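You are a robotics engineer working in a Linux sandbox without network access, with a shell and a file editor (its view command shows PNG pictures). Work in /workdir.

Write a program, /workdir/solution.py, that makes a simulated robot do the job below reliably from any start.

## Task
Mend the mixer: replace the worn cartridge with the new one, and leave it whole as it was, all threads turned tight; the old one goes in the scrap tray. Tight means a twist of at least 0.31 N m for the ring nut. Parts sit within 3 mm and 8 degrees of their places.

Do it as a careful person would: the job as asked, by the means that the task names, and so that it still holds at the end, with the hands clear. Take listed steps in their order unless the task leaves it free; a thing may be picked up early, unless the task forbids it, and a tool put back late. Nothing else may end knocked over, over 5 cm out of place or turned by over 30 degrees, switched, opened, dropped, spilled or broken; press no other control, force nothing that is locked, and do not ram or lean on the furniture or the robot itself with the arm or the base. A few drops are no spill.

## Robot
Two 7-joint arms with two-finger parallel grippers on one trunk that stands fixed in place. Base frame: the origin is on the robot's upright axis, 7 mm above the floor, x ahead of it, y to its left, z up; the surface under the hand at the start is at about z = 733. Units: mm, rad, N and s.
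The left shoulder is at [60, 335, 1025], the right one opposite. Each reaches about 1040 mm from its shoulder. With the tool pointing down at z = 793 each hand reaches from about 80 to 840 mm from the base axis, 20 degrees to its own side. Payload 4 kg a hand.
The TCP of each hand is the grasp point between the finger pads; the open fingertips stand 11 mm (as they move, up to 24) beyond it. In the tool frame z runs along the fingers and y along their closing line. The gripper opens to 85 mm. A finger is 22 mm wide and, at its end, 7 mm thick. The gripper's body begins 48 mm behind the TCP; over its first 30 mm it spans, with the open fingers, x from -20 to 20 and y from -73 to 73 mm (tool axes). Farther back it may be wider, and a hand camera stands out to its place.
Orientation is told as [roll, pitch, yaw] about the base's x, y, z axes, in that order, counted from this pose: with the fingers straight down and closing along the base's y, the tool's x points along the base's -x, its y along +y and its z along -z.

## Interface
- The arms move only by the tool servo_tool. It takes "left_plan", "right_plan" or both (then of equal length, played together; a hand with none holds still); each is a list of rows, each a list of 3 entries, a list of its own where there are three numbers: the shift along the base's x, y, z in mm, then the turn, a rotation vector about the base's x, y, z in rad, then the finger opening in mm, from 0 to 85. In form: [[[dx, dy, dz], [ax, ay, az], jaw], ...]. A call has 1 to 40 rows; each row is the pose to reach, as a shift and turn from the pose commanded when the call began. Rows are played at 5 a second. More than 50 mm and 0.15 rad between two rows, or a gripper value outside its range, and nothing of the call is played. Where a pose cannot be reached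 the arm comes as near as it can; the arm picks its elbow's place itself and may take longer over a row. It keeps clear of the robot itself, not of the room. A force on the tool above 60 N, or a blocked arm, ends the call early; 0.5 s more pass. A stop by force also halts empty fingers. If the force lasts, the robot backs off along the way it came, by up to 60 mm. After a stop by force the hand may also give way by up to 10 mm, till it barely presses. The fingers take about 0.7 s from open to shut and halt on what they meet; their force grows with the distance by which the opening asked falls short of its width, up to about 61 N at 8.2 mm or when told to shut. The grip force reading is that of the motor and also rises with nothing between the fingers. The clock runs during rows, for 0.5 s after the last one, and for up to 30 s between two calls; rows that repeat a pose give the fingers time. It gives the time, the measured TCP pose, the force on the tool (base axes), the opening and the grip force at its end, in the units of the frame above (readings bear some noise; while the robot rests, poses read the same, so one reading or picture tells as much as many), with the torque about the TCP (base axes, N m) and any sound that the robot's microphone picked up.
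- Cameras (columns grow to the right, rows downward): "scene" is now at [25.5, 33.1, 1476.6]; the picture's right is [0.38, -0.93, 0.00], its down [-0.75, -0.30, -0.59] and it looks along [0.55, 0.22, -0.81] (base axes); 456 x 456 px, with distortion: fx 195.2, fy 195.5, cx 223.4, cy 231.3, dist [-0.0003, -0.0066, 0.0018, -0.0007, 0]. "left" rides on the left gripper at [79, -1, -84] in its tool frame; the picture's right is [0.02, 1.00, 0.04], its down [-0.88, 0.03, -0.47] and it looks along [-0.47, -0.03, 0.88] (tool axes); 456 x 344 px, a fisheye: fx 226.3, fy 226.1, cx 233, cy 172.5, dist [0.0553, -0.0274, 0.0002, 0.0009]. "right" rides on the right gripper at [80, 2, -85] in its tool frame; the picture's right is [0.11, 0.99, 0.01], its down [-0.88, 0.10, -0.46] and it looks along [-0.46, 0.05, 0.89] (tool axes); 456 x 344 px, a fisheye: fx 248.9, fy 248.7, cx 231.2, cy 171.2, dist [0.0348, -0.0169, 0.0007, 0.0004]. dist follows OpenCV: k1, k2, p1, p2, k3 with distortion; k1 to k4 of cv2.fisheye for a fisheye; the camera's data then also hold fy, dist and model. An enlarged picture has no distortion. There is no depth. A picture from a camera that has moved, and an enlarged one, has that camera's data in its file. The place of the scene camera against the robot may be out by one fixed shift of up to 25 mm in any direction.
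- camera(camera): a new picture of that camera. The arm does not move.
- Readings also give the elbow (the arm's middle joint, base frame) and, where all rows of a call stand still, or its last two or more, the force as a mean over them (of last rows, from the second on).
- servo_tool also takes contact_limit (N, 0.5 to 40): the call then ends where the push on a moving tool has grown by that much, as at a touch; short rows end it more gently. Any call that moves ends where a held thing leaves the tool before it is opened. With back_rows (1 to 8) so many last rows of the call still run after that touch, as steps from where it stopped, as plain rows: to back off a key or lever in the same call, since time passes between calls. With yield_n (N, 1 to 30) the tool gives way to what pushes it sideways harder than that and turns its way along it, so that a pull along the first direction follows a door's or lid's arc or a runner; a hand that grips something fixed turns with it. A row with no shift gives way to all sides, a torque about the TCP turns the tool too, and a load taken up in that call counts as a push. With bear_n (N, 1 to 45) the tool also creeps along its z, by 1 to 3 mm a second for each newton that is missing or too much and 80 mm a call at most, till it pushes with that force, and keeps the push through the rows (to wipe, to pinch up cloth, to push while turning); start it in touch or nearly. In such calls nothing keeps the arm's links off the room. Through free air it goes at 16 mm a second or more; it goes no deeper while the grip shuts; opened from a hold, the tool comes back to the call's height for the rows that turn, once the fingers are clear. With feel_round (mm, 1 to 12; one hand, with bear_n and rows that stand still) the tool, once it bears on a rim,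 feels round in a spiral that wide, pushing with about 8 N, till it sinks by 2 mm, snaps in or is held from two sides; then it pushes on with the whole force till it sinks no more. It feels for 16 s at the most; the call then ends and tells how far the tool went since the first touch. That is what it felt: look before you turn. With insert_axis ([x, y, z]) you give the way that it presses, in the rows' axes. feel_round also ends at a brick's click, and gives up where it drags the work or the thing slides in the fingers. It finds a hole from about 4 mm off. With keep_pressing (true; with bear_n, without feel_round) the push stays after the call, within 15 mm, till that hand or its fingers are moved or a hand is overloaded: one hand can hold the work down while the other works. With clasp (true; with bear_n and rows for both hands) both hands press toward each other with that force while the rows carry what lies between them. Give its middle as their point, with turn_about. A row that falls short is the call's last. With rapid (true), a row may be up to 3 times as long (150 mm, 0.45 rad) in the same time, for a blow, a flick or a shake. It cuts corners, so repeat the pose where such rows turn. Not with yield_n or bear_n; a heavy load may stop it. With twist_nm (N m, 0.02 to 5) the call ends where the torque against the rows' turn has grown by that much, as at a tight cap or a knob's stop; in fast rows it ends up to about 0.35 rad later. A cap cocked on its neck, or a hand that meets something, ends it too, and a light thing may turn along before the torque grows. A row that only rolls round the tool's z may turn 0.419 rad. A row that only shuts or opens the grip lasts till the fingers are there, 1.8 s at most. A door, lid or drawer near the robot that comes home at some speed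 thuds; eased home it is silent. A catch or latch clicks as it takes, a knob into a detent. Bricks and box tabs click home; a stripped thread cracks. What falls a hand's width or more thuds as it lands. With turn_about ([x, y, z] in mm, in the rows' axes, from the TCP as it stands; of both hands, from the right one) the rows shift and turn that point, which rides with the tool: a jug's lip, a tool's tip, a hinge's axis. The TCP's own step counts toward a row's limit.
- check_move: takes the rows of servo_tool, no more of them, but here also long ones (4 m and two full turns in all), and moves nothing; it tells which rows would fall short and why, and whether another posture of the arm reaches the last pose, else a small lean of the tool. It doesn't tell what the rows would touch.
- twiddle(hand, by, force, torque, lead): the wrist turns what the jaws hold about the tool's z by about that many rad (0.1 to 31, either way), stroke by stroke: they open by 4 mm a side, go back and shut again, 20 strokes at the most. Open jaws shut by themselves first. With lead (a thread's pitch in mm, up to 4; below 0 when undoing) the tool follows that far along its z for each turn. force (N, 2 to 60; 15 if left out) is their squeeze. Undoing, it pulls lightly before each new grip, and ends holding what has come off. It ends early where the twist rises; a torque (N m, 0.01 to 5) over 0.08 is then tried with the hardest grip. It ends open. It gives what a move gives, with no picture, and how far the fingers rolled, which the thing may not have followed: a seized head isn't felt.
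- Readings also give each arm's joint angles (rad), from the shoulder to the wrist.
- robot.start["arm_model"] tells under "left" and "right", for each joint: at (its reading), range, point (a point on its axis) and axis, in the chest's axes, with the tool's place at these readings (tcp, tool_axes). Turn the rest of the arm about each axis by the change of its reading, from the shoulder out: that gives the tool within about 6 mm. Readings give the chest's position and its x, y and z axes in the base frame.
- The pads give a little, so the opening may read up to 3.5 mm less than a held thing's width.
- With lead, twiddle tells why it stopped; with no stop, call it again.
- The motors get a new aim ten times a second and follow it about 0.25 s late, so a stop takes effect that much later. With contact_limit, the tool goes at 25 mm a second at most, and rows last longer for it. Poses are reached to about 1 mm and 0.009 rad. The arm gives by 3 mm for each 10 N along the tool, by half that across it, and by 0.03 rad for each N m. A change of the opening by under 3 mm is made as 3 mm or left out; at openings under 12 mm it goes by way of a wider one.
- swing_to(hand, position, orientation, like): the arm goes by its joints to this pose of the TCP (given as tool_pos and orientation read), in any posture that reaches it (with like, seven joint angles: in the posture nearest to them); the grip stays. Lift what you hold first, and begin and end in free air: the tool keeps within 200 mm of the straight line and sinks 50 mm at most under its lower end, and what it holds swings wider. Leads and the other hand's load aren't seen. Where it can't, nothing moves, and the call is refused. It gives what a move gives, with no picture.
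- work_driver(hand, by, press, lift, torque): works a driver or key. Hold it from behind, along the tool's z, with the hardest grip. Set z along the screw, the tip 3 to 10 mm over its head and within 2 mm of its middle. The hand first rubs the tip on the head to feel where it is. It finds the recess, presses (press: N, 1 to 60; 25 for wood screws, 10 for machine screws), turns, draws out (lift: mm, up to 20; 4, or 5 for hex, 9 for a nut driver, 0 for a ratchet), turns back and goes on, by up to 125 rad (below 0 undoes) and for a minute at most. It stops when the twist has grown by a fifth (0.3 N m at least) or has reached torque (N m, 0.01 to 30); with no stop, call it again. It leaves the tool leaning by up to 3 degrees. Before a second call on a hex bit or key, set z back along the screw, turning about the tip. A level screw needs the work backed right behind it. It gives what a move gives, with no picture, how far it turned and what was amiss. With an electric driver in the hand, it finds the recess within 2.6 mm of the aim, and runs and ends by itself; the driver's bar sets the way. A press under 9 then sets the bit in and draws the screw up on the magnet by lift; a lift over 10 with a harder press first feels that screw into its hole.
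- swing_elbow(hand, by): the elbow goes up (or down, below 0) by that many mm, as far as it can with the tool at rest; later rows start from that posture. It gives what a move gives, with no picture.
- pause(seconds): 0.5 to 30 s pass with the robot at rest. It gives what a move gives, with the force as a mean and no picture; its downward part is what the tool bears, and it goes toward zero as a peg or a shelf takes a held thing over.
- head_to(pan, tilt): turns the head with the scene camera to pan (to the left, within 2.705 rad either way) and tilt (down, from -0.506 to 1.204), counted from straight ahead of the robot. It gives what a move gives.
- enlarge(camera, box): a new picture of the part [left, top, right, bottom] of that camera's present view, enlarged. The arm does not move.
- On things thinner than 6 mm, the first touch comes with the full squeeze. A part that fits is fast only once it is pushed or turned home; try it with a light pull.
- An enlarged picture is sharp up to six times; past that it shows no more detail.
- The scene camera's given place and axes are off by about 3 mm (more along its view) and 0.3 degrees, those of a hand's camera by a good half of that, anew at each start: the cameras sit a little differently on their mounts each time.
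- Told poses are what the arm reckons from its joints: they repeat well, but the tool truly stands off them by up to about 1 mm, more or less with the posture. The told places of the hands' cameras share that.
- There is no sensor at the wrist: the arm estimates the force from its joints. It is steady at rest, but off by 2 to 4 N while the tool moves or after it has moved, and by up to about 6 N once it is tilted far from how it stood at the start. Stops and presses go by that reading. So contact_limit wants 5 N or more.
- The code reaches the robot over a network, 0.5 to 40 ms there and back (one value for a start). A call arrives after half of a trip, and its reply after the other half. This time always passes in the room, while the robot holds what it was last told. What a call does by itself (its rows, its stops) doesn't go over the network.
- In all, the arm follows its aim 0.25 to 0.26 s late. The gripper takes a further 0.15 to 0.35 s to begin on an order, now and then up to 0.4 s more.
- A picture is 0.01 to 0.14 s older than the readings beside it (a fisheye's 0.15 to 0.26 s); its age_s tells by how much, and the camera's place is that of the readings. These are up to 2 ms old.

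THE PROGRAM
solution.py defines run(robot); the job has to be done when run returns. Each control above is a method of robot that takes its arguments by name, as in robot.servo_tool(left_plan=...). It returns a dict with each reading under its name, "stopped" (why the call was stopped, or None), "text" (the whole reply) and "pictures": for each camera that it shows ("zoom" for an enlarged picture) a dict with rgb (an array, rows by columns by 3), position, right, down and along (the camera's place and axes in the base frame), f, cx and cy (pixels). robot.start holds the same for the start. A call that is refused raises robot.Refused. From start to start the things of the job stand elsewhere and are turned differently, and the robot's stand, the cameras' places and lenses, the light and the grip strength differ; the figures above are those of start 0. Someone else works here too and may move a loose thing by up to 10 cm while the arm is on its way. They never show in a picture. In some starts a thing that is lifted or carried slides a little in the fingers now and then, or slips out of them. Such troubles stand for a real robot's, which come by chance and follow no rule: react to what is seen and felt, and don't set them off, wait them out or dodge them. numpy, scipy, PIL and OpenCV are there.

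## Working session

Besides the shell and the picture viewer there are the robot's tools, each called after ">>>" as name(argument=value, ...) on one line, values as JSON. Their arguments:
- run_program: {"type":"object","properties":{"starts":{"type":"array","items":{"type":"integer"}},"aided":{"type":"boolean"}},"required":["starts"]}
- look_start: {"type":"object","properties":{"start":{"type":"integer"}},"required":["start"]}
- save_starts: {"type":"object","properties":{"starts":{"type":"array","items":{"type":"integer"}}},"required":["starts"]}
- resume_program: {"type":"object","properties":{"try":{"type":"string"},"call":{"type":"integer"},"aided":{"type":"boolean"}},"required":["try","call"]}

Start 0 reads:
time_s: 0.0
left_tool_pos: [435.5, 451.4, 1138.4]
left_orientation: [0.002, 0.0, -0.002]
left_wrist_force: [-0.1, 0.0, -0.1]
left_torque: [-0.02, -0.02, -0.01]
left_finger_gap: 85.0
left_grip_force: 0.0
left_joint angles: [0.054, 0.195, 0.476, 1.36, -0.087, 1.607, -2.73]
left_elbow: [145.0, 330.9, 1436.9]
right_tool_pos: [375.0, 33.0, 1047.5]
right_orientation: [0.003, 0.0, -0.002]
right_wrist_force: [0.2, 0.1, 0.0]
right_torque: [-0.02, 0.02, 0.0]
right_finger_gap: 85.0
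right_grip_force: 0.0
right_joint angles: [0.904, 0.415, 0.082, 1.325, -0.037, 1.401, 2.318]
right_elbow: [168.9, -199.9, 1410.1]
chest position: [0.2, -0.0, 1024.8]
chest axes: [[1.0, -0.0001, 0.0], [0.0001, 1.0, 0.0], [0.0, 0.0, 1.0]]
head pan, tilt: [0.386, 0.941]
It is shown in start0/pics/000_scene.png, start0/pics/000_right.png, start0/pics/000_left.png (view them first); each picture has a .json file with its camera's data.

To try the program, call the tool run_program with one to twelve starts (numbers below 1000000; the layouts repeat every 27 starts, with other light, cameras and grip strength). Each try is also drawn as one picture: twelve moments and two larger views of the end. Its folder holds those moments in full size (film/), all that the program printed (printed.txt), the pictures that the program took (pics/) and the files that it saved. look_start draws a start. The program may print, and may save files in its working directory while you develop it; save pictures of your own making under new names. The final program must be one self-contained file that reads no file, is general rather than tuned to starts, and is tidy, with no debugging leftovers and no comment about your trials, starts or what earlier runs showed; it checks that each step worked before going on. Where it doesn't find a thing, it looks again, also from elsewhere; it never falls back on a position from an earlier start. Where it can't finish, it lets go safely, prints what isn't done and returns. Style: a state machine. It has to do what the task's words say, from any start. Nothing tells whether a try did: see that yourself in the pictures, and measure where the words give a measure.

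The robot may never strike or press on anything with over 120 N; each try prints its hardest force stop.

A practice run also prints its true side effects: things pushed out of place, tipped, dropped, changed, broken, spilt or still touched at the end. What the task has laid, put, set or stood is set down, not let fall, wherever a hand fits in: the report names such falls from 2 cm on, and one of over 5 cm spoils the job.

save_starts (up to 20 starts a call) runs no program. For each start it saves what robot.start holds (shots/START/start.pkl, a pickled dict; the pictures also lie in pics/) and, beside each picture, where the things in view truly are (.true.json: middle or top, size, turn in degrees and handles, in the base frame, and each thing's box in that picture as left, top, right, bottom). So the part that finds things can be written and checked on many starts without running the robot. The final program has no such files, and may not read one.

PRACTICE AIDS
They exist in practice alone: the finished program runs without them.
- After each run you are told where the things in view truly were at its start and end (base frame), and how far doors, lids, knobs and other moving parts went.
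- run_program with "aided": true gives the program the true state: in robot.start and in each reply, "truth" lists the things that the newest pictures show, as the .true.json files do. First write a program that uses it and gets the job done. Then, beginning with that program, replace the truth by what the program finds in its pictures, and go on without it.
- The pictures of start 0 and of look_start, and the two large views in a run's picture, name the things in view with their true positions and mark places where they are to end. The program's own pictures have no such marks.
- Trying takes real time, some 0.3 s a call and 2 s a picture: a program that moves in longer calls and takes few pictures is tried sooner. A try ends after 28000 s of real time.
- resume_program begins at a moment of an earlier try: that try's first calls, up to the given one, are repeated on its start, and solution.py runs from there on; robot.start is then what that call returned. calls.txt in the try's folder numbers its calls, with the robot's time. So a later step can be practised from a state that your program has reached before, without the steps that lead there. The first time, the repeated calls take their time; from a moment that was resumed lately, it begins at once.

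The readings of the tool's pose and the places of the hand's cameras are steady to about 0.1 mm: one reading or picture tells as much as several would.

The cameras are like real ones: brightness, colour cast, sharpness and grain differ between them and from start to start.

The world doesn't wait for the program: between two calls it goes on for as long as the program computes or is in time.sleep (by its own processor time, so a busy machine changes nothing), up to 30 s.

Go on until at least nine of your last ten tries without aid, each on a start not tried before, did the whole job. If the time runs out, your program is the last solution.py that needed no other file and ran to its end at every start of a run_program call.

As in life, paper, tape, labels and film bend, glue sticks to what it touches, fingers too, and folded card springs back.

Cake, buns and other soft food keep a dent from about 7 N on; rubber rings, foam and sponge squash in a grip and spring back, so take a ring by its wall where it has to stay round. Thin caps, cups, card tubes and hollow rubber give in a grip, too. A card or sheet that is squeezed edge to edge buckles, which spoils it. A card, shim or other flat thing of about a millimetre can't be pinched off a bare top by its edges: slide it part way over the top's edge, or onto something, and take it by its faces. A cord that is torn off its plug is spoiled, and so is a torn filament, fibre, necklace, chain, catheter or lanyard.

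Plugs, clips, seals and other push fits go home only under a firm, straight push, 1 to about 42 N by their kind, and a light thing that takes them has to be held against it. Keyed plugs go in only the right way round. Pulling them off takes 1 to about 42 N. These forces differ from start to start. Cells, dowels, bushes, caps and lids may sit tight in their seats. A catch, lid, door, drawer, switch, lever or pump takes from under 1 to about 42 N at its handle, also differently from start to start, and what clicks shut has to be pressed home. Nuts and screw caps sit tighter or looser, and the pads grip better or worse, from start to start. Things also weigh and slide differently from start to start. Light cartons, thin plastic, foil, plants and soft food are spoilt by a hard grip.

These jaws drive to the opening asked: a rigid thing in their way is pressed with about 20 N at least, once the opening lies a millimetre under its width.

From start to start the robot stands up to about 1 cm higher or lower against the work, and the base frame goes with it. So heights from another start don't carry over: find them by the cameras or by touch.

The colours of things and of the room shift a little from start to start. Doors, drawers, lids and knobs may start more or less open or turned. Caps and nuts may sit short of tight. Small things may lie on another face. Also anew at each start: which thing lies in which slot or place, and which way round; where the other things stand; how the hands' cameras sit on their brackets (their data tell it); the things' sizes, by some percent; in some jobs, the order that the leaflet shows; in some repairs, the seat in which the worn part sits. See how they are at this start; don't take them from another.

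```bash
cd /workdir && ls -laR . | head -50 && cat start0/pics/*.json && nproc && free -g && python3 -c "import cv2, scipy, numpy; print(cv2.__version__, scipy.__version__, numpy.__version__)"
```

```text
.:
total 16
drwxr-xr-x  4 agent agent 4096 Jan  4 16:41 .
drwxr-xr-x 22 root  root  4096 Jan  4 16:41 ..
drwxr-xr-x  2 agent agent 4096 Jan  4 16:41 pics
drwxr-xr-x  3 agent agent 4096 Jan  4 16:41 start0

./pics:
total 8
drwxr-xr-x 2 agent agent 4096 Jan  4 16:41 .
drwxr-xr-x 4 agent agent 4096 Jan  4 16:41 ..

./start0:
total 12
drwxr-xr-x 3 agent agent 4096 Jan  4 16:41 .
drwxr-xr-x 4 agent agent 4096 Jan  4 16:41 ..
drwxr-xr-x 2 agent agent 4096 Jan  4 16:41 pics

./start0/pics:
total 672
drwxr-xr-x 2 agent agent   4096 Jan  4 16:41 .
drwxr-xr-x 3 agent agent   4096 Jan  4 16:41 ..
-rw-r--r-- 1 agent agent    271 Jan  1  1970 000_left.json
-rw-r--r-- 1 agent agent 235789 Jan  1  1970 000_left.png
-rw-r--r-- 1 agent agent    271 Jan  1  1970 000_right.json
-rw-r--r-- 1 agent agent 183307 Jan  1  1970 000_right.png
-rw-r--r-- 1 agent agent    273 Jan  1  1970 000_scene.json
-rw-r--r-- 1 agent agent 243727 Jan  1  1970 000_scene.png
{"position": [357.0, 450.6, 1222.7], "right": [-0.0136, 0.9991, -0.04], "down": [0.8826, 0.0308, 0.4691], "along": [0.4699, -0.029, -0.8823], "f": 226.3, "cx": 233.0, "cy": 172.5, "fy": 226.1, "dist": [0.0553, -0.0274, 0.0002, 0.0009], "model": "fisheye", "age_s": 0.245}{"position": [294.4, 35.3, 1132.5], "right": [-0.1091, 0.994, -0.0022], "down": [0.8821, 0.0978, 0.4607], "along": [0.4582, 0.0483, -0.8876], "f": 248.9, "cx": 231.2, "cy": 171.2, "fy": 248.7, "dist": [0.0348, -0.0169, 0.0007, 0.0004], "model": "fisheye", "age_s": 0.228}{"position": [25.5, 33.1, 1476.6], "right": [0.3762, -0.9265, 0.0], "down": [-0.7485, -0.3039, -0.5894],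 "along": [0.5461, 0.2217, -0.8078], "f": 195.2, "cx": 223.4, "cy": 231.3, "fy": 195.5, "dist": [-0.0003, -0.0066, 0.0018, -0.0007, 0], "model": "radial", "age_s": 0.04}2
               total        used        free      shared  buff/cache   available
Mem:               3           0           3           0           0           3
Swap:              0           0           0
4.12.0 1.16.1 2.3.5
```

View /workdir/start0/pics/000_scene.png

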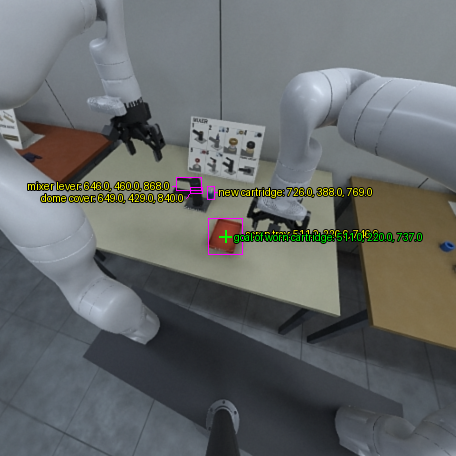

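View /workdir/start0/pics/000_right.png

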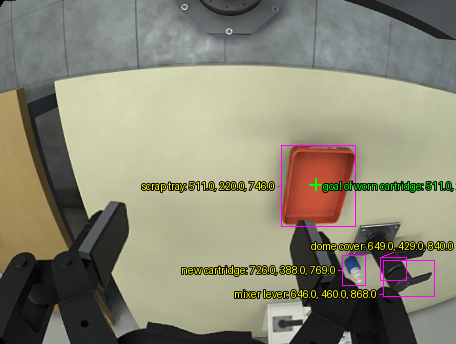

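View /workdir/start0/pics/000_left.png

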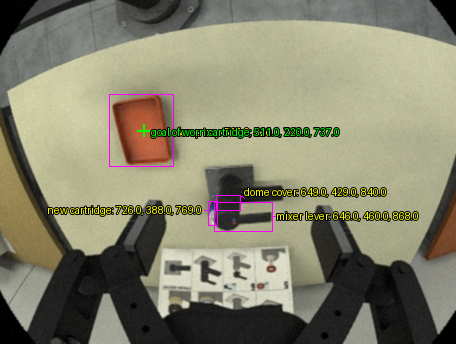

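>>> save_starts(starts=[0,1,2,3,4,5,6,7,8,9,10,11,12,13])

```text
shots/0: start.pkl, pics/000_scene.true.json, pics/000_right.true.json, pics/000_left.true.json
shots/1: start.pkl, pics/000_scene.true.json, pics/000_right.true.json, pics/000_left.true.json
shots/2: start.pkl, pics/000_scene.true.json, pics/000_right.true.json, pics/000_left.true.json
shots/3: start.pkl, pics/000_scene.true.json, pics/000_right.true.json, pics/000_left.true.json
shots/4: start.pkl, pics/000_scene.true.json, pics/000_right.true.json, pics/000_left.true.json
shots/5: start.pkl, pics/000_scene.true.json, pics/000_right.true.json, pics/000_left.true.json
shots/6: start.pkl, pics/000_scene.true.json, pics/000_right.true.json, pics/000_left.true.json
shots/7: start.pkl, pics/000_scene.true.json, pics/000_right.true.json, pics/000_left.true.json
shots/8: start.pkl, pics/000_scene.true.json, pics/000_right.true.json, pics/000_left.true.json
shots/9: start.pkl, pics/000_scene.true.json, pics/000_right.true.json, pics/000_left.true.json
shots/10: start.pkl, pics/000_scene.true.json, pics/000_right.true.json, pics/000_left.true.json
shots/11: start.pkl, pics/000_scene.true.json, pics/000_right.true.json, pics/000_left.true.json
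shots/12: start.pkl, pics/000_scene.true.json, pics/000_right.true.json, pics/000_left.true.json
shots/13: start.pkl, pics/000_scene.true.json, pics/000_right.true.json, pics/000_left.true.json
```

```bash
cd /workdir && cat > solution.py <<'EOF'
import numpy as np, pickle
def run(robot):
    s = robot.start
    print(s.keys())
    print(s['text'])
    print(s.get('truth'))
    print(s['arm_model'])
    r = robot.enlarge(camera='scene', box=[180,105,275,190])
    print(r.keys(), r['text'])
    print({k:v for k,v in r['pictures']['zoom'].items() if k!='rgb'}, r['pictures']['zoom']['rgb'].shape)
    r = robot.enlarge(camera='scene', box=[160,160,236,236])
    r = robot.enlarge(camera='left', box=[190,150,300,240])
    r = robot.enlarge(camera='left', box=[150,235,300,335])
    r = robot.enlarge(camera='right', box=[330,210,450,310])
    print(r.get('truth'))
EOF
```

```text
(no output)
```

>>> run_program(starts=[0], aided=true)

```text
start 0: the program ran to its end; ended at 0 s after 5 calls; force stops 0; side effects: none; picture: runs/002_start0/film.png
truly, at the start (base frame, mm): new cartridge middle [726.0, 388.0, 769.0], turned -31.0 degrees; mixer lever middle [646.0, 460.0, 868.0], turned -84.0 degrees; dome cover middle [649.0, 429.0, 840.0], turned -84.0 degrees; scrap tray top [511.0, 220.0, 737.0], turned -85.0 degrees; scrap tray middle [511.0, 220.0, 746.0], turned -85.0 degrees
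truly, at the end (base frame, mm): new cartridge middle [726.0, 388.0, 769.0], turned -31.0 degrees; mixer lever middle [646.0, 460.0, 868.0], turned -84.0 degrees; dome cover middle [649.0, 429.0, 840.0], turned -84.0 degrees; scrap tray top [511.0, 220.0, 737.0], turned -85.0 degrees; scrap tray middle [511.0, 220.0, 746.0], turned -85.0 degrees
3.05433, 3.05433], [-2.19911, 2.19911], [-3.05433, 3.05433], [0.03491, 2.53073], [-3.05433, 3.05433], [-2.04204, 2.04204], [-3.05433, 3.05433]], 'point': [[60.0, 330.0, -128.4], [60.3, 335.4, 0.0], [101.5, 339.5, 206.4], [145.0, 331.4, 412.1], [338.5, 408.9, 419.2], [435.6, 451.0, 423.1], [435.5, 451.2, 255.6]], 'axis': [[0.0, 0.0, -1.0], [0.0546, 0.9985, 0.0], [0.1944, -0.0106, 0.9809], [-0.401, 0.9117, 0.0893], [0.9161, 0.3994, 0.0365], [-0.3997, 0.9166, 0.0021], [-0.0007, 0.0019, -1.0]], 'slides': [False, False, False, False, False, False, False], 'tcp': [435.4, 451.5, 113.6], 'tool_axes': [[-1.0, 0.0009, 0.0007], [0.0009, 1.0, 0.0019], [-0.0007, 0.0019, -1.0]]}, 'right': {'at': [0.90426, 0.41486, 0.08255, 1.32488, -0.03613, 1.4015, 2.31762], 'range': [[-3.05433, 3.05433], [-2.19911, 2.19911], [-3.05433, 3.05433], [0.03491, 2.53073], [-3.05433, 3.05433], [-2.04204, 2.04204], [-3.05433, 3.05433]], 'point': [[60.0, -330.0, -128.4], [64.2, -333.3, 0.0], [121.7, -270.6, 192.5], [169.4, -199.7, 384.9], [304.4, -44.7, 349.9], [375.3, 32.0, 332.2], [375.1, 32.6, 164.8]], 'axis': [[0.0, 0.0, 1.0], [-0.786, 0.6182, 0.0], [-0.2492, -0.3168, -0.9152], [-0.7367, 0.6754, -0.0332], [-0.6704, -0.723, 0.1668], [-0.733, 0.6803, 0.0024], [0.0007, -0.0029, 1.0]], 'slides': [False, False, False, False, False, False, False], 'tcp': [375.0, 33.0, 22.7], 'tool_axes': [[-1.0, 0.0013, 0.0007], [0.0013, 1.0, 0.0029], [-0.0007, 0.0029, -1.0]]}}
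dict_keys(['stopped', 'text', '4.78 times; it has an f, cx and cy of its own', 'truth', 'pictures']) 4.78 times; it has an f, cx and cy of its own
{'position': array([  25.5,   33.1, 1476.6]), 'right': array([ 0.3763, -0.9265,  0.    ]), 'down': array([-0.7485, -0.304 , -0.5894]), 'along': array([ 0.5461,  0.2218, -0.8078]), 'f': 932.7, 'cx': 207.8, 'cy': 629.8, 'age_s': 0.037} (456, 456, 3)
[{'name': 'new cartridge', 'centre': [726.0, 388.0, 769.0], 'size': [36.0, 34.0, 72.0], 'yaw': -31.0, 'tilt': 0, 'foot_top_z': [733.0, 805.0]}, {'name': 'mixer lever', 'centre': [646.0, 460.0, 868.0], 'size': [115.0, 52.0, 31.0], 'yaw': -84.0, 'tilt': 3, 'foot_top_z': [850.0, 887.0]}, {'name': 'dome cover', 'centre': [649.0, 429.0, 840.0], 'size': [51.0, 51.0, 21.0], 'yaw': -84.0, 'tilt': 0, 'foot_top_z': [829.0, 851.0]}, {'name': 'scrap tray', 'top': [511.0, 220.0, 737.0], 'size': [113.0, 153.0], 'yaw': -85.0}, {'name': 'scrap tray', 'centre': [511.0, 220.0, 746.0], 'size': [119.0, 159.0, 27.0], 'yaw': -85.0, 'tilt': 0, 'foot_top_z': [733.0, 759.0]}]
```

```bash
cd /workdir && ls -R runs | head -50; cat runs/002_start0/printed.txt | head -c 3000; for i in $(seq 0 13); do echo; echo start $i; python3 -c "
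import json,pickle
d=json.load(open('shots/$i/pics/000_scene.true.json'))
for t in (d if isinstance(d,list) else d.get('things',d)): print(t)
s=pickle.load(open('shots/$i/start.pkl','rb'))
print({k:s[k] for k in ['left_tool_pos','right_tool_pos','left_orientation','right_orientation','head pan, tilt']})
"; done
```

```text
runs:
002_start0

runs/002_start0:
calls.txt
film
film.png
pics
printed.txt
solution.py

runs/002_start0/film:
00_0s.png
01_0s.png
02_0s.png
03_0s.png
04_0s.png
05_0s.png
06_0s.png
07_0s.png
08_0s.png
09_0s.png
10_0s.png
11_0s.png

runs/002_start0/pics:
000_left.json
000_left.png
000_right.json
000_right.png
000_scene.json
000_scene.png
001_zoom.json
001_zoom.png
002_zoom.json
002_zoom.png
003_zoom.json
003_zoom.png
004_zoom.json
004_zoom.png
005_zoom.json
005_zoom.png
dict_keys(['stopped', 'text', 'time_s', 'left_tool_pos', 'left_orientation', 'left_wrist_force', 'left_torque', 'left_finger_gap', 'left_grip_force', 'left_joint angles', 'left_elbow', 'right_tool_pos', 'right_orientation', 'right_wrist_force', 'right_torque', 'right_finger_gap', 'right_grip_force', 'right_joint angles', 'right_elbow', 'chest position', 'chest axes', 'head pan, tilt', 'truth', 'pictures', 'arm_model'])
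time_s: 0.0
left_tool_pos: [435.5, 451.4, 1138.4]
left_orientation: [0.002, 0.0, -0.002]
left_wrist_force: [-0.1, 0.0, -0.1]
left_torque: [-0.02, -0.02, -0.01]
left_finger_gap: 85.0
left_grip_force: 0.0
left_joint angles: [0.054, 0.195, 0.476, 1.36, -0.087, 1.607, -2.73]
left_elbow: [145.0, 330.9, 1436.9]
right_tool_pos: [375.0, 33.0, 1047.5]
right_orientation: [0.003, 0.0, -0.002]
right_wrist_force: [0.2, 0.1, 0.0]
right_torque: [-0.02, 0.02, 0.0]
right_finger_gap: 85.0
right_grip_force: 0.0
right_joint angles: [0.904, 0.415, 0.082, 1.325, -0.037, 1.401, 2.318]
right_elbow: [168.9, -199.9, 1410.1]
chest position: [0.2, -0.0, 1024.8]
chest axes: [[1.0, -0.0001, 0.0], [0.0001, 1.0, 0.0], [0.0, 0.0, 1.0]]
head pan, tilt: [0.386, 0.941]
[{'name': 'new cartridge', 'centre': [726.0, 388.0, 769.0], 'size': [36.0, 34.0, 72.0], 'yaw': -31.0, 'tilt': 0, 'foot_top_z': [733.0, 805.0]}, {'name': 'mixer lever', 'centre': [646.0, 460.0, 868.0], 'size': [115.0, 52.0, 31.0], 'yaw': -84.0, 'tilt': 3, 'foot_top_z': [850.0, 887.0]}, {'name': 'dome cover', 'centre': [649.0, 429.0, 840.0], 'size': [51.0, 51.0, 21.0], 'yaw': -84.0, 'tilt': 0, 'foot_top_z': [829.0, 851.0]}, {'name': 'scrap tray', 'top': [511.0, 220.0, 737.0], 'size': [113.0, 153.0], 'yaw': -85.0}, {'name': 'scrap tray', 'centre': [511.0, 220.0, 746.0], 'size': [119.0, 159.0, 27.0], 'yaw': -85.0, 'tilt': 0, 'foot_top_z': [733.0, 759.0]}]
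{'left': {'at': [0.05463, 0.19583, 0.47682, 1.35961, -0.08744, 1.60727, -2.72952], 'range': [[-3.05433, 3.05433], [-2.19911, 2.19911], [-3.05433, 3.05433], [0.03491, 2.53073], [-3.05433, 3.05433], [-2.04204, 2.04204], [-3.05433, 3.05433]], 'point': [[60.0, 330.0, -128.4], [60.3, 335.4, 0.0], [101.5, 339.5, 206.4], [145.0, 331.4, 412.1], [338.5, 408.9, 419.2], [435.6, 451.0, 423.1], [435.5, 451.2, 255.6]], 'axis': [[0.0, 0.0, -1.0], [0.0546, 0.9985, 0.0], [0.1944, -0.0106, 0.9809], [-0.401, 0.9117, 0.0893], [0.9161, 0.3994, 0.0365], [-0.3997, 0.9166, 0.0021], [-0.0007, 0.0019, -1.0]], 'slides': [False, False, False, False, False, False, False], 'tcp': [435.4, 451.5, 113.6], 'tool_axes': [[-1.0, 0.0009, 0.0007], [0.0009, 1.0, 0.0019], [-0.0007, 0.0019, -1.0]]}, 'right': {'at': [0.90426, 0.41486, 0.08255, 1.32488, -0.03613, 1.4015, 2.31762], 'range': [[-3.05433, 3.05433], [-2.19911, 2.19911], [-3.05433, 3.05433], [0.03491, 2.53073], [-3.05433, 3.05433], [-2.04204, 2.04204], [-3.05433, 3.05433]], 'point': [[60.0, -330.0, -128.4], [64.2, -333.3, 0.0], [121.7, -270.6, 192.5], [169.4, -199.7, 384.9], [304.4, -44.7, 349.9], [375.3, 32.0, 332.2], [375.1, 32.6, 164
start 0
{'name': 'new cartridge', 'centre': [726.0, 388.0, 769.0], 'size': [36.0, 34.0, 72.0], 'yaw': -31.0, 'tilt': 0, 'foot_top_z': [733.0, 805.0], 'box': [207, 186, 214, 199]}
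{'name': 'mixer lever', 'centre': [646.0, 460.0, 868.0], 'size': [115.0, 52.0, 31.0], 'yaw': -84.0, 'tilt': 3, 'foot_top_z': [850.0, 887.0], 'box': [176, 177, 201, 190]}
{'name': 'dome cover', 'centre': [649.0, 429.0, 840.0], 'size': [51.0, 51.0, 21.0], 'yaw': -84.0, 'tilt': 0, 'foot_top_z': [829.0, 851.0], 'box': [190, 187, 202, 193]}
{'name': 'scrap tray', 'top': [511.0, 220.0, 737.0], 'size': [113.0, 153.0], 'yaw': -85.0}
{'name': 'scrap tray', 'centre': [511.0, 220.0, 746.0], 'size': [119.0, 159.0, 27.0], 'yaw': -85.0, 'tilt': 0, 'foot_top_z': [733.0, 759.0], 'box': [208, 218, 242, 254]}
{'left_tool_pos': [435.5, 451.4, 1138.4], 'right_tool_pos': [375.0, 33.0, 1047.5], 'left_orientation': [0.002, 0.0, -0.002], 'right_orientation': [0.003, 0.0, -0.002], 'head pan, tilt': [0.386, 0.941]}

start 1
{'name': 'new cartridge', 'centre': [731.0, 19.0, 783.0], 'size': [35.0, 33.0, 70.0], 'yaw': -36.0, 'tilt': 0, 'foot_top_z': [747.0, 818.0], 'box': [210, 213, 219, 228]}
{'name': 'mixer lever', 'centre': [691.0, 154.0, 879.0], 'size': [112.0, 51.0, 30.0], 'yaw': -87.0, 'tilt': 3, 'foot_top_z': [862.0, 897.0], 'box': [160, 203, 192, 218]}
{'name': 'dome cover', 'centre': [692.0, 124.0, 852.0], 'size': [50.0, 50.0, 21.0], 'yaw': -87.0, 'tilt': 0, 'foot_top_z': [842.0, 862.0], 'box': [179, 213, 192, 223]}
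{'name': 'scrap tray', 'top': [699.0, -256.0, 752.0], 'size': [117.0, 138.0], 'yaw': -137.0}
{'left_tool_pos': [421.4, 184.7, 1157.0], 'right_tool_pos': [425.9, -174.1, 1121.4], 'left_orientation': [0.0, 0.0, 0.0], 'right_orientation': [0.0, -0.002, -0.002], 'head pan, tilt': [-0.098, 0.805]}

start 2
{'name': 'new cartridge', 'centre': [595.0, 191.0, 784.0], 'size': [37.0, 34.0, 73.0], 'yaw': -109.0, 'tilt': 0, 'foot_top_z': [747.0, 820.0], 'box': [204, 288, 213, 305]}
{'name': 'mixer lever', 'centre': [695.0, 291.0, 884.0], 'size': [116.0, 53.0, 31.0], 'yaw': -91.0, 'tilt': 3, 'foot_top_z': [866.0, 903.0], 'box': [173, 246, 203, 262]}
{'name': 'dome cover', 'centre': [694.0, 260.0, 856.0], 'size': [52.0, 52.0, 21.0], 'yaw': -91.0, 'tilt': 0, 'foot_top_z': [845.0, 866.0], 'box': [189, 258, 203, 267]}
{'name': 'scrap tray', 'top': [695.0, -48.0, 752.0], 'size': [106.0, 147.0], 'yaw': -85.0}
{'name': 'scrap tray', 'centre': [695.0, -48.0, 762.0], 'size': [112.0, 153.0, 30.0], 'yaw': -85.0, 'tilt': 0, 'foot_top_z': [747.0, 777.0], 'box': [260, 270, 293, 306]}
{'left_tool_pos': [375.0, 267.2, 1139.8], 'right_tool_pos': [452.9, -78.5, 1103.2], 'left_orientation': [-0.004, 0.001, -0.002], 'right_orientation': [0.002, 0.0, 0.0], 'head pan, tilt': [0.164, 0.646]}

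start 3
{'name': 'new cartridge', 'centre': [571.0, -33.0, 778.0], 'size': [35.0, 33.0, 70.0], 'yaw': 13.0, 'tilt': 0, 'foot_top_z': [743.0, 813.0], 'box': [247, 253, 257, 269]}
{'name': 'mixer lever', 'centre': [701.0, 96.0, 874.0], 'size': [111.0, 50.0, 30.0], 'yaw': -96.0, 'tilt': 3, 'foot_top_z': [857.0, 892.0], 'box': [215, 208, 234, 222]}
{'name': 'dome cover', 'centre': [698.0, 66.0, 847.0], 'size': [49.0, 49.0, 21.0], 'yaw': -96.0, 'tilt': 0, 'foot_top_z': [837.0, 857.0], 'box': [220, 219, 233, 227]}
{'name': 'scrap tray', 'top': [581.0, -167.0, 747.0], 'size': [122.0, 150.0], 'yaw': -170.0}
{'name': 'scrap tray', 'centre': [581.0, -167.0, 756.0], 'size': [128.0, 156.0, 26.0], 'yaw': -170.0, 'tilt': 0, 'foot_top_z': [743.0, 770.0], 'box': [264, 246, 313, 281]}
{'left_tool_pos': [352.9, 129.9, 1167.9], 'right_tool_pos': [415.5, -197.4, 1080.3], 'left_orientation': [-0.002, 0.002, 0.002], 'right_orientation': [0.0, 0.0, -0.002], 'head pan, tilt': [0.052, 0.794]}

start 4
{'name': 'new cartridge', 'centre': [698.0, 134.0, 779.0], 'size': [35.0, 32.0, 69.0], 'yaw': 69.0, 'tilt': 0, 'foot_top_z': [744.0, 813.0], 'box': [205, 221, 211, 233]}
{'name': 'mixer lever', 'centre': [600.0, 260.0, 874.0], 'size': [110.0, 50.0, 30.0], 'yaw': -91.0, 'tilt': 3, 'foot_top_z': [857.0, 891.0], 'box': [164, 220, 189, 232]}
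{'name': 'dome cover', 'centre': [600.0, 230.0, 847.0], 'size': [49.0, 49.0, 20.0], 'yaw': -91.0, 'tilt': 0, 'foot_top_z': [837.0, 857.0], 'box': [178, 229, 189, 236]}
{'name': 'scrap tray', 'top': [642.0, 12.0, 748.0], 'size': [122.0, 143.0], 'yaw': -172.0}
{'left_tool_pos': [442.1, 316.1, 1087.0], 'right_tool_pos': [376.2, -16.1, 1132.2], 'left_orientation': [0.0, 0.0, -0.002], 'right_orientation': [0.0, 0.0, -0.001], 'head pan, tilt': [0.077, 0.759]}

start 5
{'name': 'new cartridge', 'centre': [501.0, 117.0, 770.0], 'size': [35.0, 33.0, 70.0], 'yaw': -125.0, 'tilt': 0, 'foot_top_z': [735.0, 805.0], 'box': [200, 251, 209, 265]}
{'name': 'mixer lever', 'centre': [638.0, 78.0, 867.0], 'size': [112.0, 51.0, 30.0], 'yaw': -95.0, 'tilt': 3, 'foot_top_z': [849.0, 885.0], 'box': [201, 208, 230, 222]}
{'name': 'dome cover', 'centre': [635.0, 48.0, 839.0], 'size': [50.0, 50.0, 21.0], 'yaw': -95.0, 'tilt': 0, 'foot_top_z': [829.0, 850.0], 'box': [217, 219, 230, 226]}
{'name': 'scrap tray', 'top': [511.0, -147.0, 739.0], 'size': [111.0, 155.0], 'yaw': 48.0}
{'name': 'scrap tray', 'centre': [511.0, -147.0, 749.0], 'size': [117.0, 162.0, 28.0], 'yaw': 48.0, 'tilt': 0, 'foot_top_z': [735.0, 763.0], 'box': [249, 239, 296, 282]}
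{'left_tool_pos': [428.3, 167.5, 1124.2], 'right_tool_pos': [435.4, -148.7, 1086.5], 'left_orientation': [0.0, 0.0, 0.0], 'right_orientation': [0.0, 0.0, -0.002], 'head pan, tilt': [0.017, 0.836]}

start 6
{'name': 'new cartridge', 'centre': [728.0, -106.0, 770.0], 'size': [37.0, 34.0, 73.0], 'yaw': -142.0, 'tilt': 0, 'foot_top_z': [734.0, 807.0]}
{'name': 'mixer lever', 'centre': [628.0, -72.0, 870.0], 'size': [115.0, 52.0, 31.0], 'yaw': -84.0, 'tilt': 3, 'foot_top_z': [852.0, 888.0], 'box': [153, 192, 188, 211]}
{'name': 'dome cover', 'centre': [632.0, -103.0, 842.0], 'size': [51.0, 51.0, 21.0], 'yaw': -84.0, 'tilt': 0, 'foot_top_z': [831.0, 852.0], 'box': [174, 206, 189, 215]}
{'name': 'scrap tray', 'top': [692.0, -292.0, 738.0], 'size': [109.0, 154.0], 'yaw': -44.0}
{'left_tool_pos': [445.8, 115.0, 1062.3], 'right_tool_pos': [434.6, -325.2, 1127.2], 'left_orientation': [0.0, -0.002, 0.0], 'right_orientation': [0.002, 0.0, -0.002], 'head pan, tilt': [-0.347, 0.922]}

start 7
{'name': 'new cartridge', 'centre': [544.0, -267.0, 783.0], 'size': [37.0, 35.0, 74.0], 'yaw': -64.0, 'tilt': 0, 'foot_top_z': [746.0, 820.0], 'box': [182, 229, 191, 243]}
{'name': 'mixer lever', 'centre': [666.0, -293.0, 884.0], 'size': [117.0, 53.0, 32.0], 'yaw': -84.0, 'tilt': 3, 'foot_top_z': [865.0, 903.0], 'box': [159, 192, 183, 210]}
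{'name': 'dome cover', 'centre': [669.0, -324.0, 855.0], 'size': [52.0, 52.0, 22.0], 'yaw': -84.0, 'tilt': 0, 'foot_top_z': [844.0, 866.0], 'box': [172, 202, 184, 210]}
{'name': 'scrap tray', 'top': [633.0, -523.0, 749.0], 'size': [107.0, 148.0], 'yaw': -65.0}
{'name': 'scrap tray', 'centre': [633.0, -523.0, 759.0], 'size': [112.0, 154.0, 27.0], 'yaw': -65.0, 'tilt': 0, 'foot_top_z': [746.0, 772.0], 'box': [200, 191, 233, 214]}
{'left_tool_pos': [459.9, -1.0, 1162.6], 'right_tool_pos': [408.8, -433.9, 1083.3], 'left_orientation': [0.0, 0.0, 0.0], 'right_orientation': [0.0, 0.0, -0.002], 'head pan, tilt': [-0.77, 0.89]}

start 8
{'name': 'new cartridge', 'centre': [511.0, 18.0, 772.0], 'size': [35.0, 33.0, 70.0], 'yaw': -30.0, 'tilt': 0, 'foot_top_z': [737.0, 807.0], 'box': [223, 242, 231, 255]}
{'name': 'mixer lever', 'centre': [726.0, 202.0, 868.0], 'size': [112.0, 51.0, 30.0], 'yaw': -97.0, 'tilt': 3, 'foot_top_z': [851.0, 886.0], 'box': [170, 191, 197, 204]}
{'name': 'dome cover', 'centre': [723.0, 171.0, 841.0], 'size': [50.0, 50.0, 21.0], 'yaw': -97.0, 'tilt': 0, 'foot_top_z': [831.0, 851.0], 'box': [186, 200, 197, 207]}
{'name': 'scrap tray', 'top': [766.0, -161.0, 740.0], 'size': [119.0, 147.0], 'yaw': -125.0}
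{'left_tool_pos': [445.6, 311.5, 1079.5], 'right_tool_pos': [447.1, -108.2, 1091.8], 'left_orientation': [0.0, -0.002, -0.002], 'right_orientation': [0.002, 0.0, -0.002], 'head pan, tilt': [-0.072, 0.873]}

start 9
{'name': 'new cartridge', 'centre': [475.0, 128.0, 776.0], 'size': [36.0, 33.0, 71.0], 'yaw': -49.0, 'tilt': 0, 'foot_top_z': [740.0, 812.0], 'box': [217, 232, 228, 249]}
{'name': 'mixer lever', 'centre': [627.0, 143.0, 874.0], 'size': [113.0, 51.0, 30.0], 'yaw': -92.0, 'tilt': 3, 'foot_top_z': [856.0, 892.0], 'box': [211, 176, 245, 194]}
{'name': 'dome cover', 'centre': [626.0, 112.0, 846.0], 'size': [50.0, 50.0, 21.0], 'yaw': -92.0, 'tilt': 0, 'foot_top_z': [836.0, 857.0], 'box': [230, 190, 245, 199]}
{'name': 'scrap tray', 'top': [529.0, -93.0, 744.0], 'size': [116.0, 144.0], 'yaw': -111.0}
{'name': 'scrap tray', 'centre': [529.0, -93.0, 754.0], 'size': [122.0, 150.0, 28.0], 'yaw': -111.0, 'tilt': 0, 'foot_top_z': [741.0, 768.0], 'box': [265, 217, 317, 267]}
{'left_tool_pos': [451.7, 301.8, 1119.8], 'right_tool_pos': [434.7, -149.2, 1087.3], 'left_orientation': [0.0, 0.0, -0.002], 'right_orientation': [0.002, 0.0, 0.0], 'head pan, tilt': [0.225, 0.929]}

start 10
{'name': 'new cartridge', 'centre': [604.0, 321.0, 779.0], 'size': [37.0, 34.0, 73.0], 'yaw': 75.0, 'tilt': 0, 'foot_top_z': [742.0, 815.0], 'box': [201, 227, 209, 244]}
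{'name': 'mixer lever', 'centre': [686.0, 381.0, 879.0], 'size': [116.0, 53.0, 31.0], 'yaw': -93.0, 'tilt': 3, 'foot_top_z': [861.0, 898.0], 'box': [184, 191, 211, 208]}
{'name': 'dome cover', 'centre': [684.0, 350.0, 850.0], 'size': [52.0, 52.0, 21.0], 'yaw': -93.0, 'tilt': 0, 'foot_top_z': [840.0, 861.0], 'box': [198, 205, 212, 213]}
{'name': 'scrap tray', 'top': [722.0, 160.0, 746.0], 'size': [113.0, 145.0], 'yaw': -125.0}
{'left_tool_pos': [436.1, 450.7, 1129.0], 'right_tool_pos': [376.0, 5.9, 1092.1], 'left_orientation': [0.0, 0.0, 0.0], 'right_orientation': [0.0, -0.002, 0.002], 'head pan, tilt': [0.374, 0.798]}

start 11
{'name': 'new cartridge', 'centre': [624.0, 5.0, 776.0], 'size': [36.0, 33.0, 71.0], 'yaw': 127.0, 'tilt': 0, 'foot_top_z': [740.0, 812.0], 'box': [218, 198, 225, 212]}
{'name': 'mixer lever', 'centre': [635.0, 113.0, 874.0], 'size': [113.0, 51.0, 30.0], 'yaw': -94.0, 'tilt': 3, 'foot_top_z': [856.0, 892.0], 'box': [181, 179, 209, 193]}
{'name': 'dome cover', 'centre': [633.0, 82.0, 846.0], 'size': [50.0, 50.0, 21.0], 'yaw': -94.0, 'tilt': 0, 'foot_top_z': [836.0, 857.0], 'box': [197, 189, 209, 197]}
{'name': 'scrap tray', 'top': [481.0, -77.0, 745.0], 'size': [111.0, 141.0], 'yaw': 80.0}
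{'name': 'scrap tray', 'centre': [481.0, -77.0, 755.0], 'size': [117.0, 147.0, 29.0], 'yaw': 80.0, 'tilt': 0, 'foot_top_z': [740.0, 769.0], 'box': [223, 217, 256, 254]}
{'left_tool_pos': [420.9, 185.3, 1151.7], 'right_tool_pos': [431.0, -161.2, 1104.1], 'left_orientation': [0.002, 0.0, 0.002], 'right_orientation': [-0.002, 0.0, -0.001], 'head pan, tilt': [0.047, 0.922]}

start 12
{'name': 'new cartridge', 'centre': [659.0, 69.0, 768.0], 'size': [35.0, 33.0, 70.0], 'yaw': -136.0, 'tilt': 0, 'foot_top_z': [733.0, 803.0], 'box': [196, 275, 204, 289]}
{'name': 'mixer lever', 'centre': [694.0, 225.0, 864.0], 'size': [111.0, 50.0, 30.0], 'yaw': -88.0, 'tilt': 3, 'foot_top_z': [846.0, 881.0], 'box': [145, 254, 175, 267]}
{'name': 'dome cover', 'centre': [696.0, 195.0, 837.0], 'size': [49.0, 49.0, 20.0], 'yaw': -88.0, 'tilt': 0, 'foot_top_z': [826.0, 847.0], 'box': [162, 263, 176, 271]}
{'name': 'scrap tray', 'top': [708.0, -160.0, 737.0], 'size': [118.0, 154.0], 'yaw': -53.0}
{'left_tool_pos': [451.5, 301.5, 1063.9], 'right_tool_pos': [442.0, -127.8, 1134.1], 'left_orientation': [0.0, -0.002, 0.0], 'right_orientation': [0.0, -0.004, 0.0], 'head pan, tilt': [-0.051, 0.649]}

start 13
{'name': 'new cartridge', 'centre': [637.0, 19.0, 765.0], 'size': [35.0, 33.0, 70.0], 'yaw': -86.0, 'tilt': 0, 'foot_top_z': [730.0, 800.0], 'box': [232, 264, 241, 279]}
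{'name': 'mixer lever', 'centre': [631.0, 169.0, 861.0], 'size': [111.0, 50.0, 30.0], 'yaw': -96.0, 'tilt': 3, 'foot_top_z': [843.0, 878.0], 'box': [180, 246, 211, 262]}
{'name': 'dome cover', 'centre': [628.0, 139.0, 834.0], 'size': [49.0, 49.0, 20.0], 'yaw': -96.0, 'tilt': 0, 'foot_top_z': [823.0, 844.0], 'box': [197, 258, 212, 266]}
{'name': 'scrap tray', 'top': [698.0, -135.0, 734.0], 'size': [105.0, 144.0], 'yaw': -119.0}
{'left_tool_pos': [454.0, 297.3, 1102.4], 'right_tool_pos': [436.4, -146.7, 1104.1], 'left_orientation': [0.0, -0.002, -0.004], 'right_orientation': [0.002, 0.0, 0.0], 'head pan, tilt': [0.086, 0.695]}
```

```bash
cd /workdir && mkdir -p tmp && cat > mont.py <<'EOF'
#!/usr/bin/env python3
"""mont.py out cols scale files..."""
import sys, cv2, numpy as np, os
out, cols, sc = sys.argv[1], int(sys.argv[2]), float(sys.argv[3])
ims=[]
for f in sys.argv[4:]:
    im=cv2.imread(f)
    im=cv2.resize(im,None,fx=sc,fy=sc,interpolation=cv2.INTER_CUBIC if sc>1 else cv2.INTER_AREA)
    lab='/'.join(f.split('/')[-3:]).replace('/pics','')
    cv2.putText(im,lab,(3,12),0,0.4,(0,255,255),1)
    ims.append(im)
h=max(i.shape[0] for i in ims); w=max(i.shape[1] for i in ims)
rows=(len(ims)+cols-1)//cols
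M=np.zeros((rows*h,cols*w,3),np.uint8)
for k,i in enumerate(ims):
    M[(k//cols)*h:(k//cols)*h+i.shape[0],(k%cols)*w:(k%cols)*w+i.shape[1]]=i
cv2.imwrite(out,M)
EOF
python3 mont.py tmp/a.png 1 2.4 runs/002_start0/pics/001_zoom.png; python3 mont.py tmp/b.png 2 1.6 runs/002_start0/pics/00[2345]_zoom.png
```

```text
(no output)
```

View /workdir/tmp/a.png

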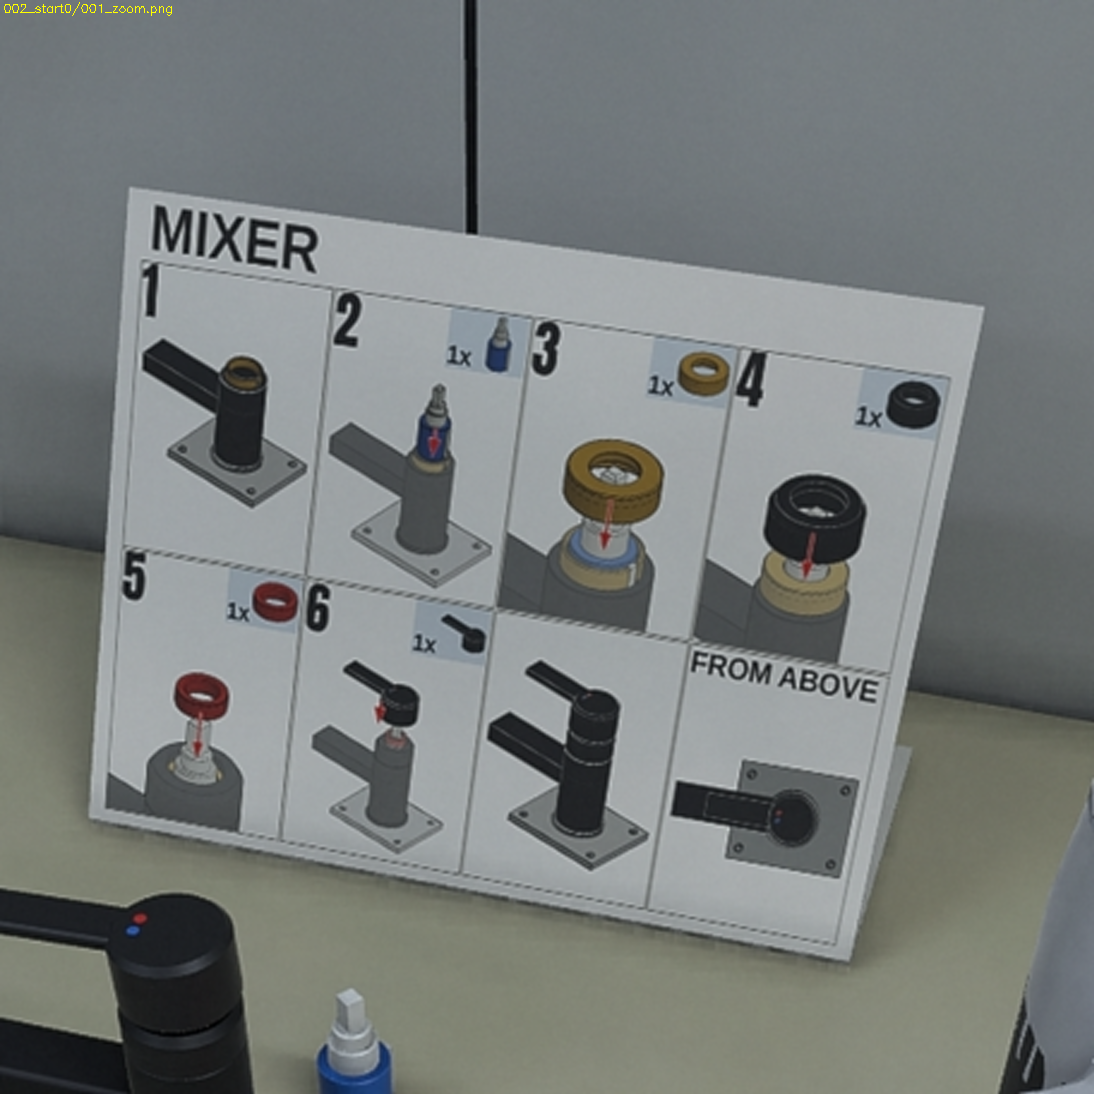

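View /workdir/tmp/b.png

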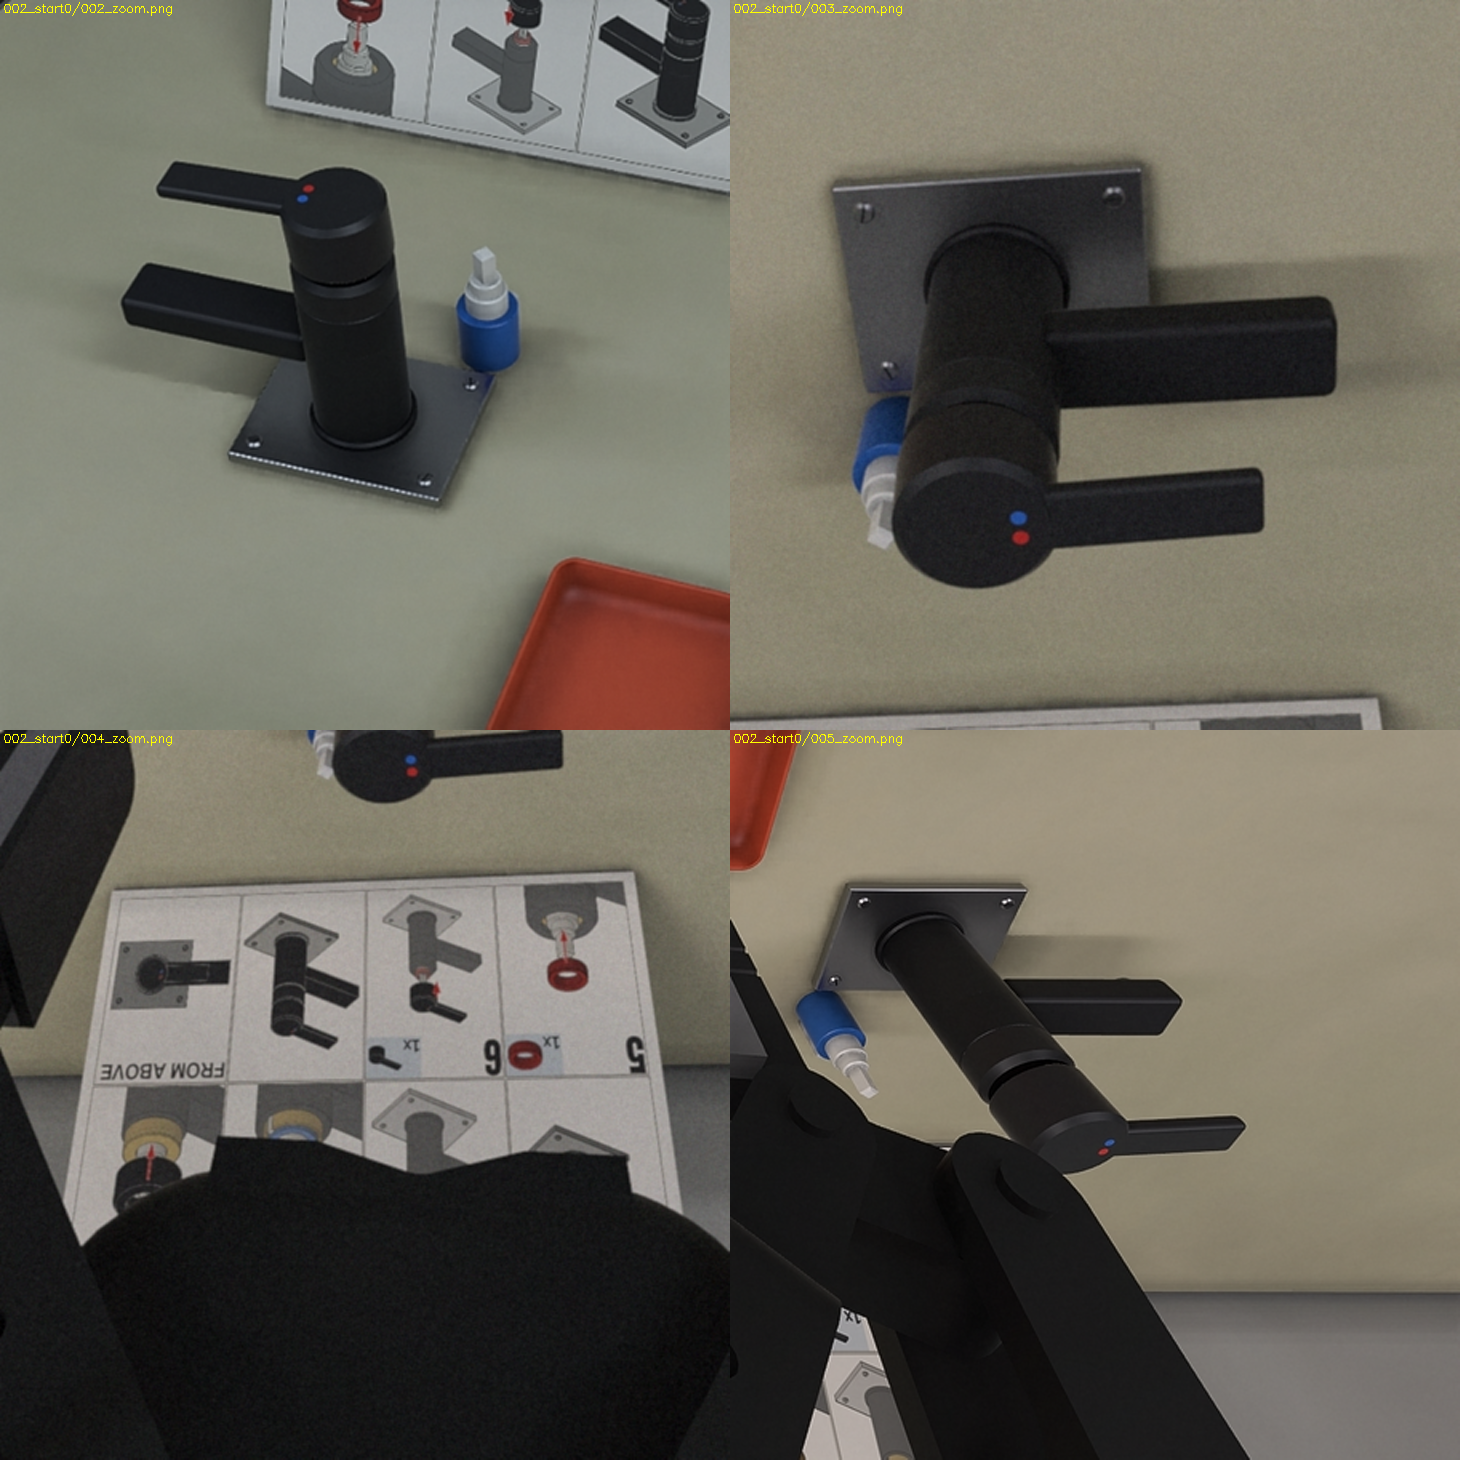

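View /workdir/runs/002_start0/film.png

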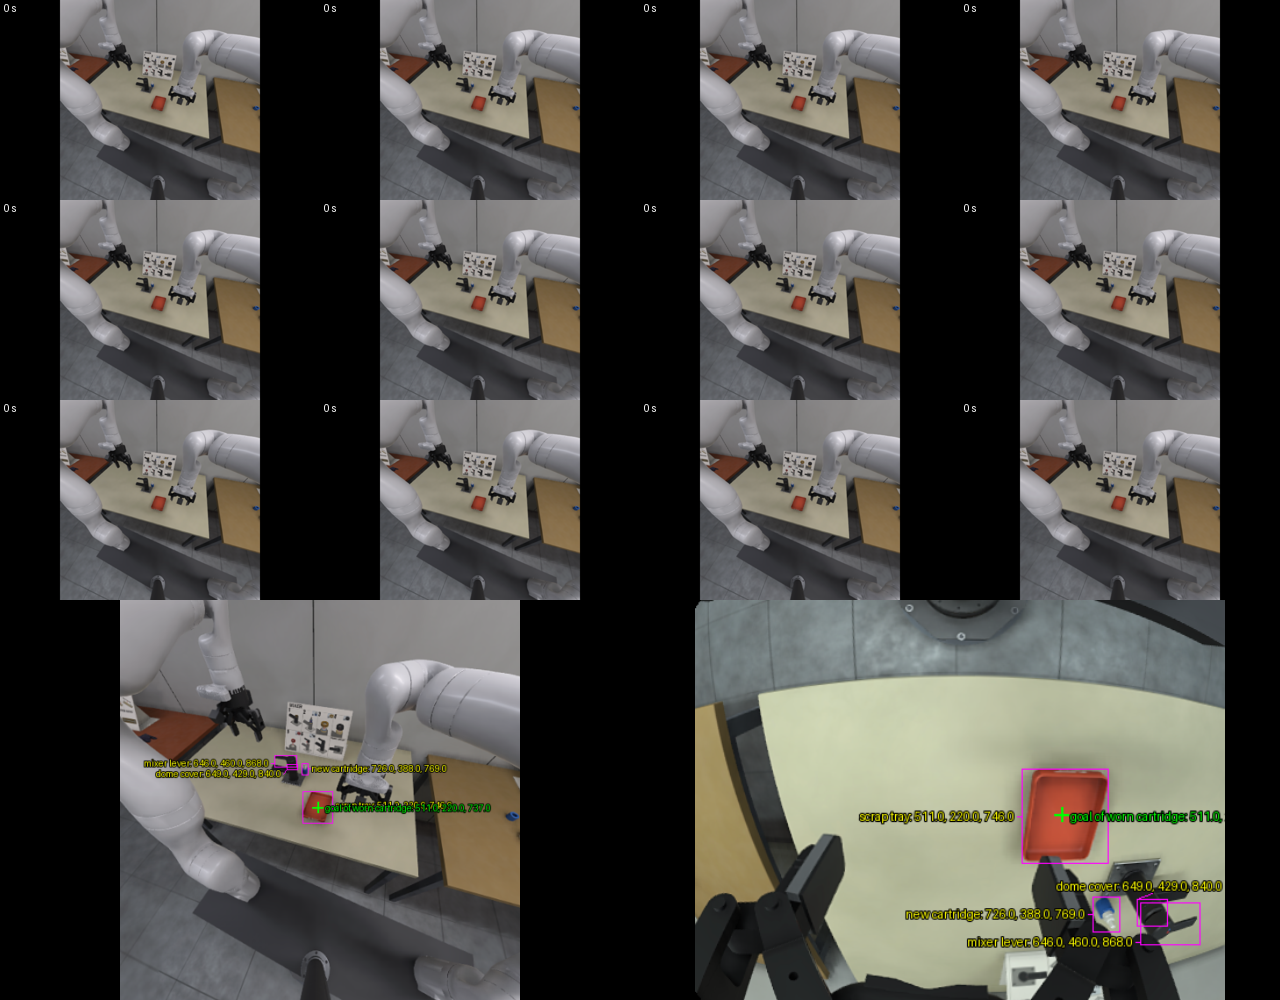

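```bash
cd /workdir && python3 mont.py tmp/a.png 4 1 $(for i in $(seq 0 13); do echo shots/$i/pics/000_left.png; done); python3 mont.py tmp/b.png 4 1 $(for i in $(seq 0 13); do echo shots/$i/pics/000_scene.png; done)
```

```text
(no output)
```

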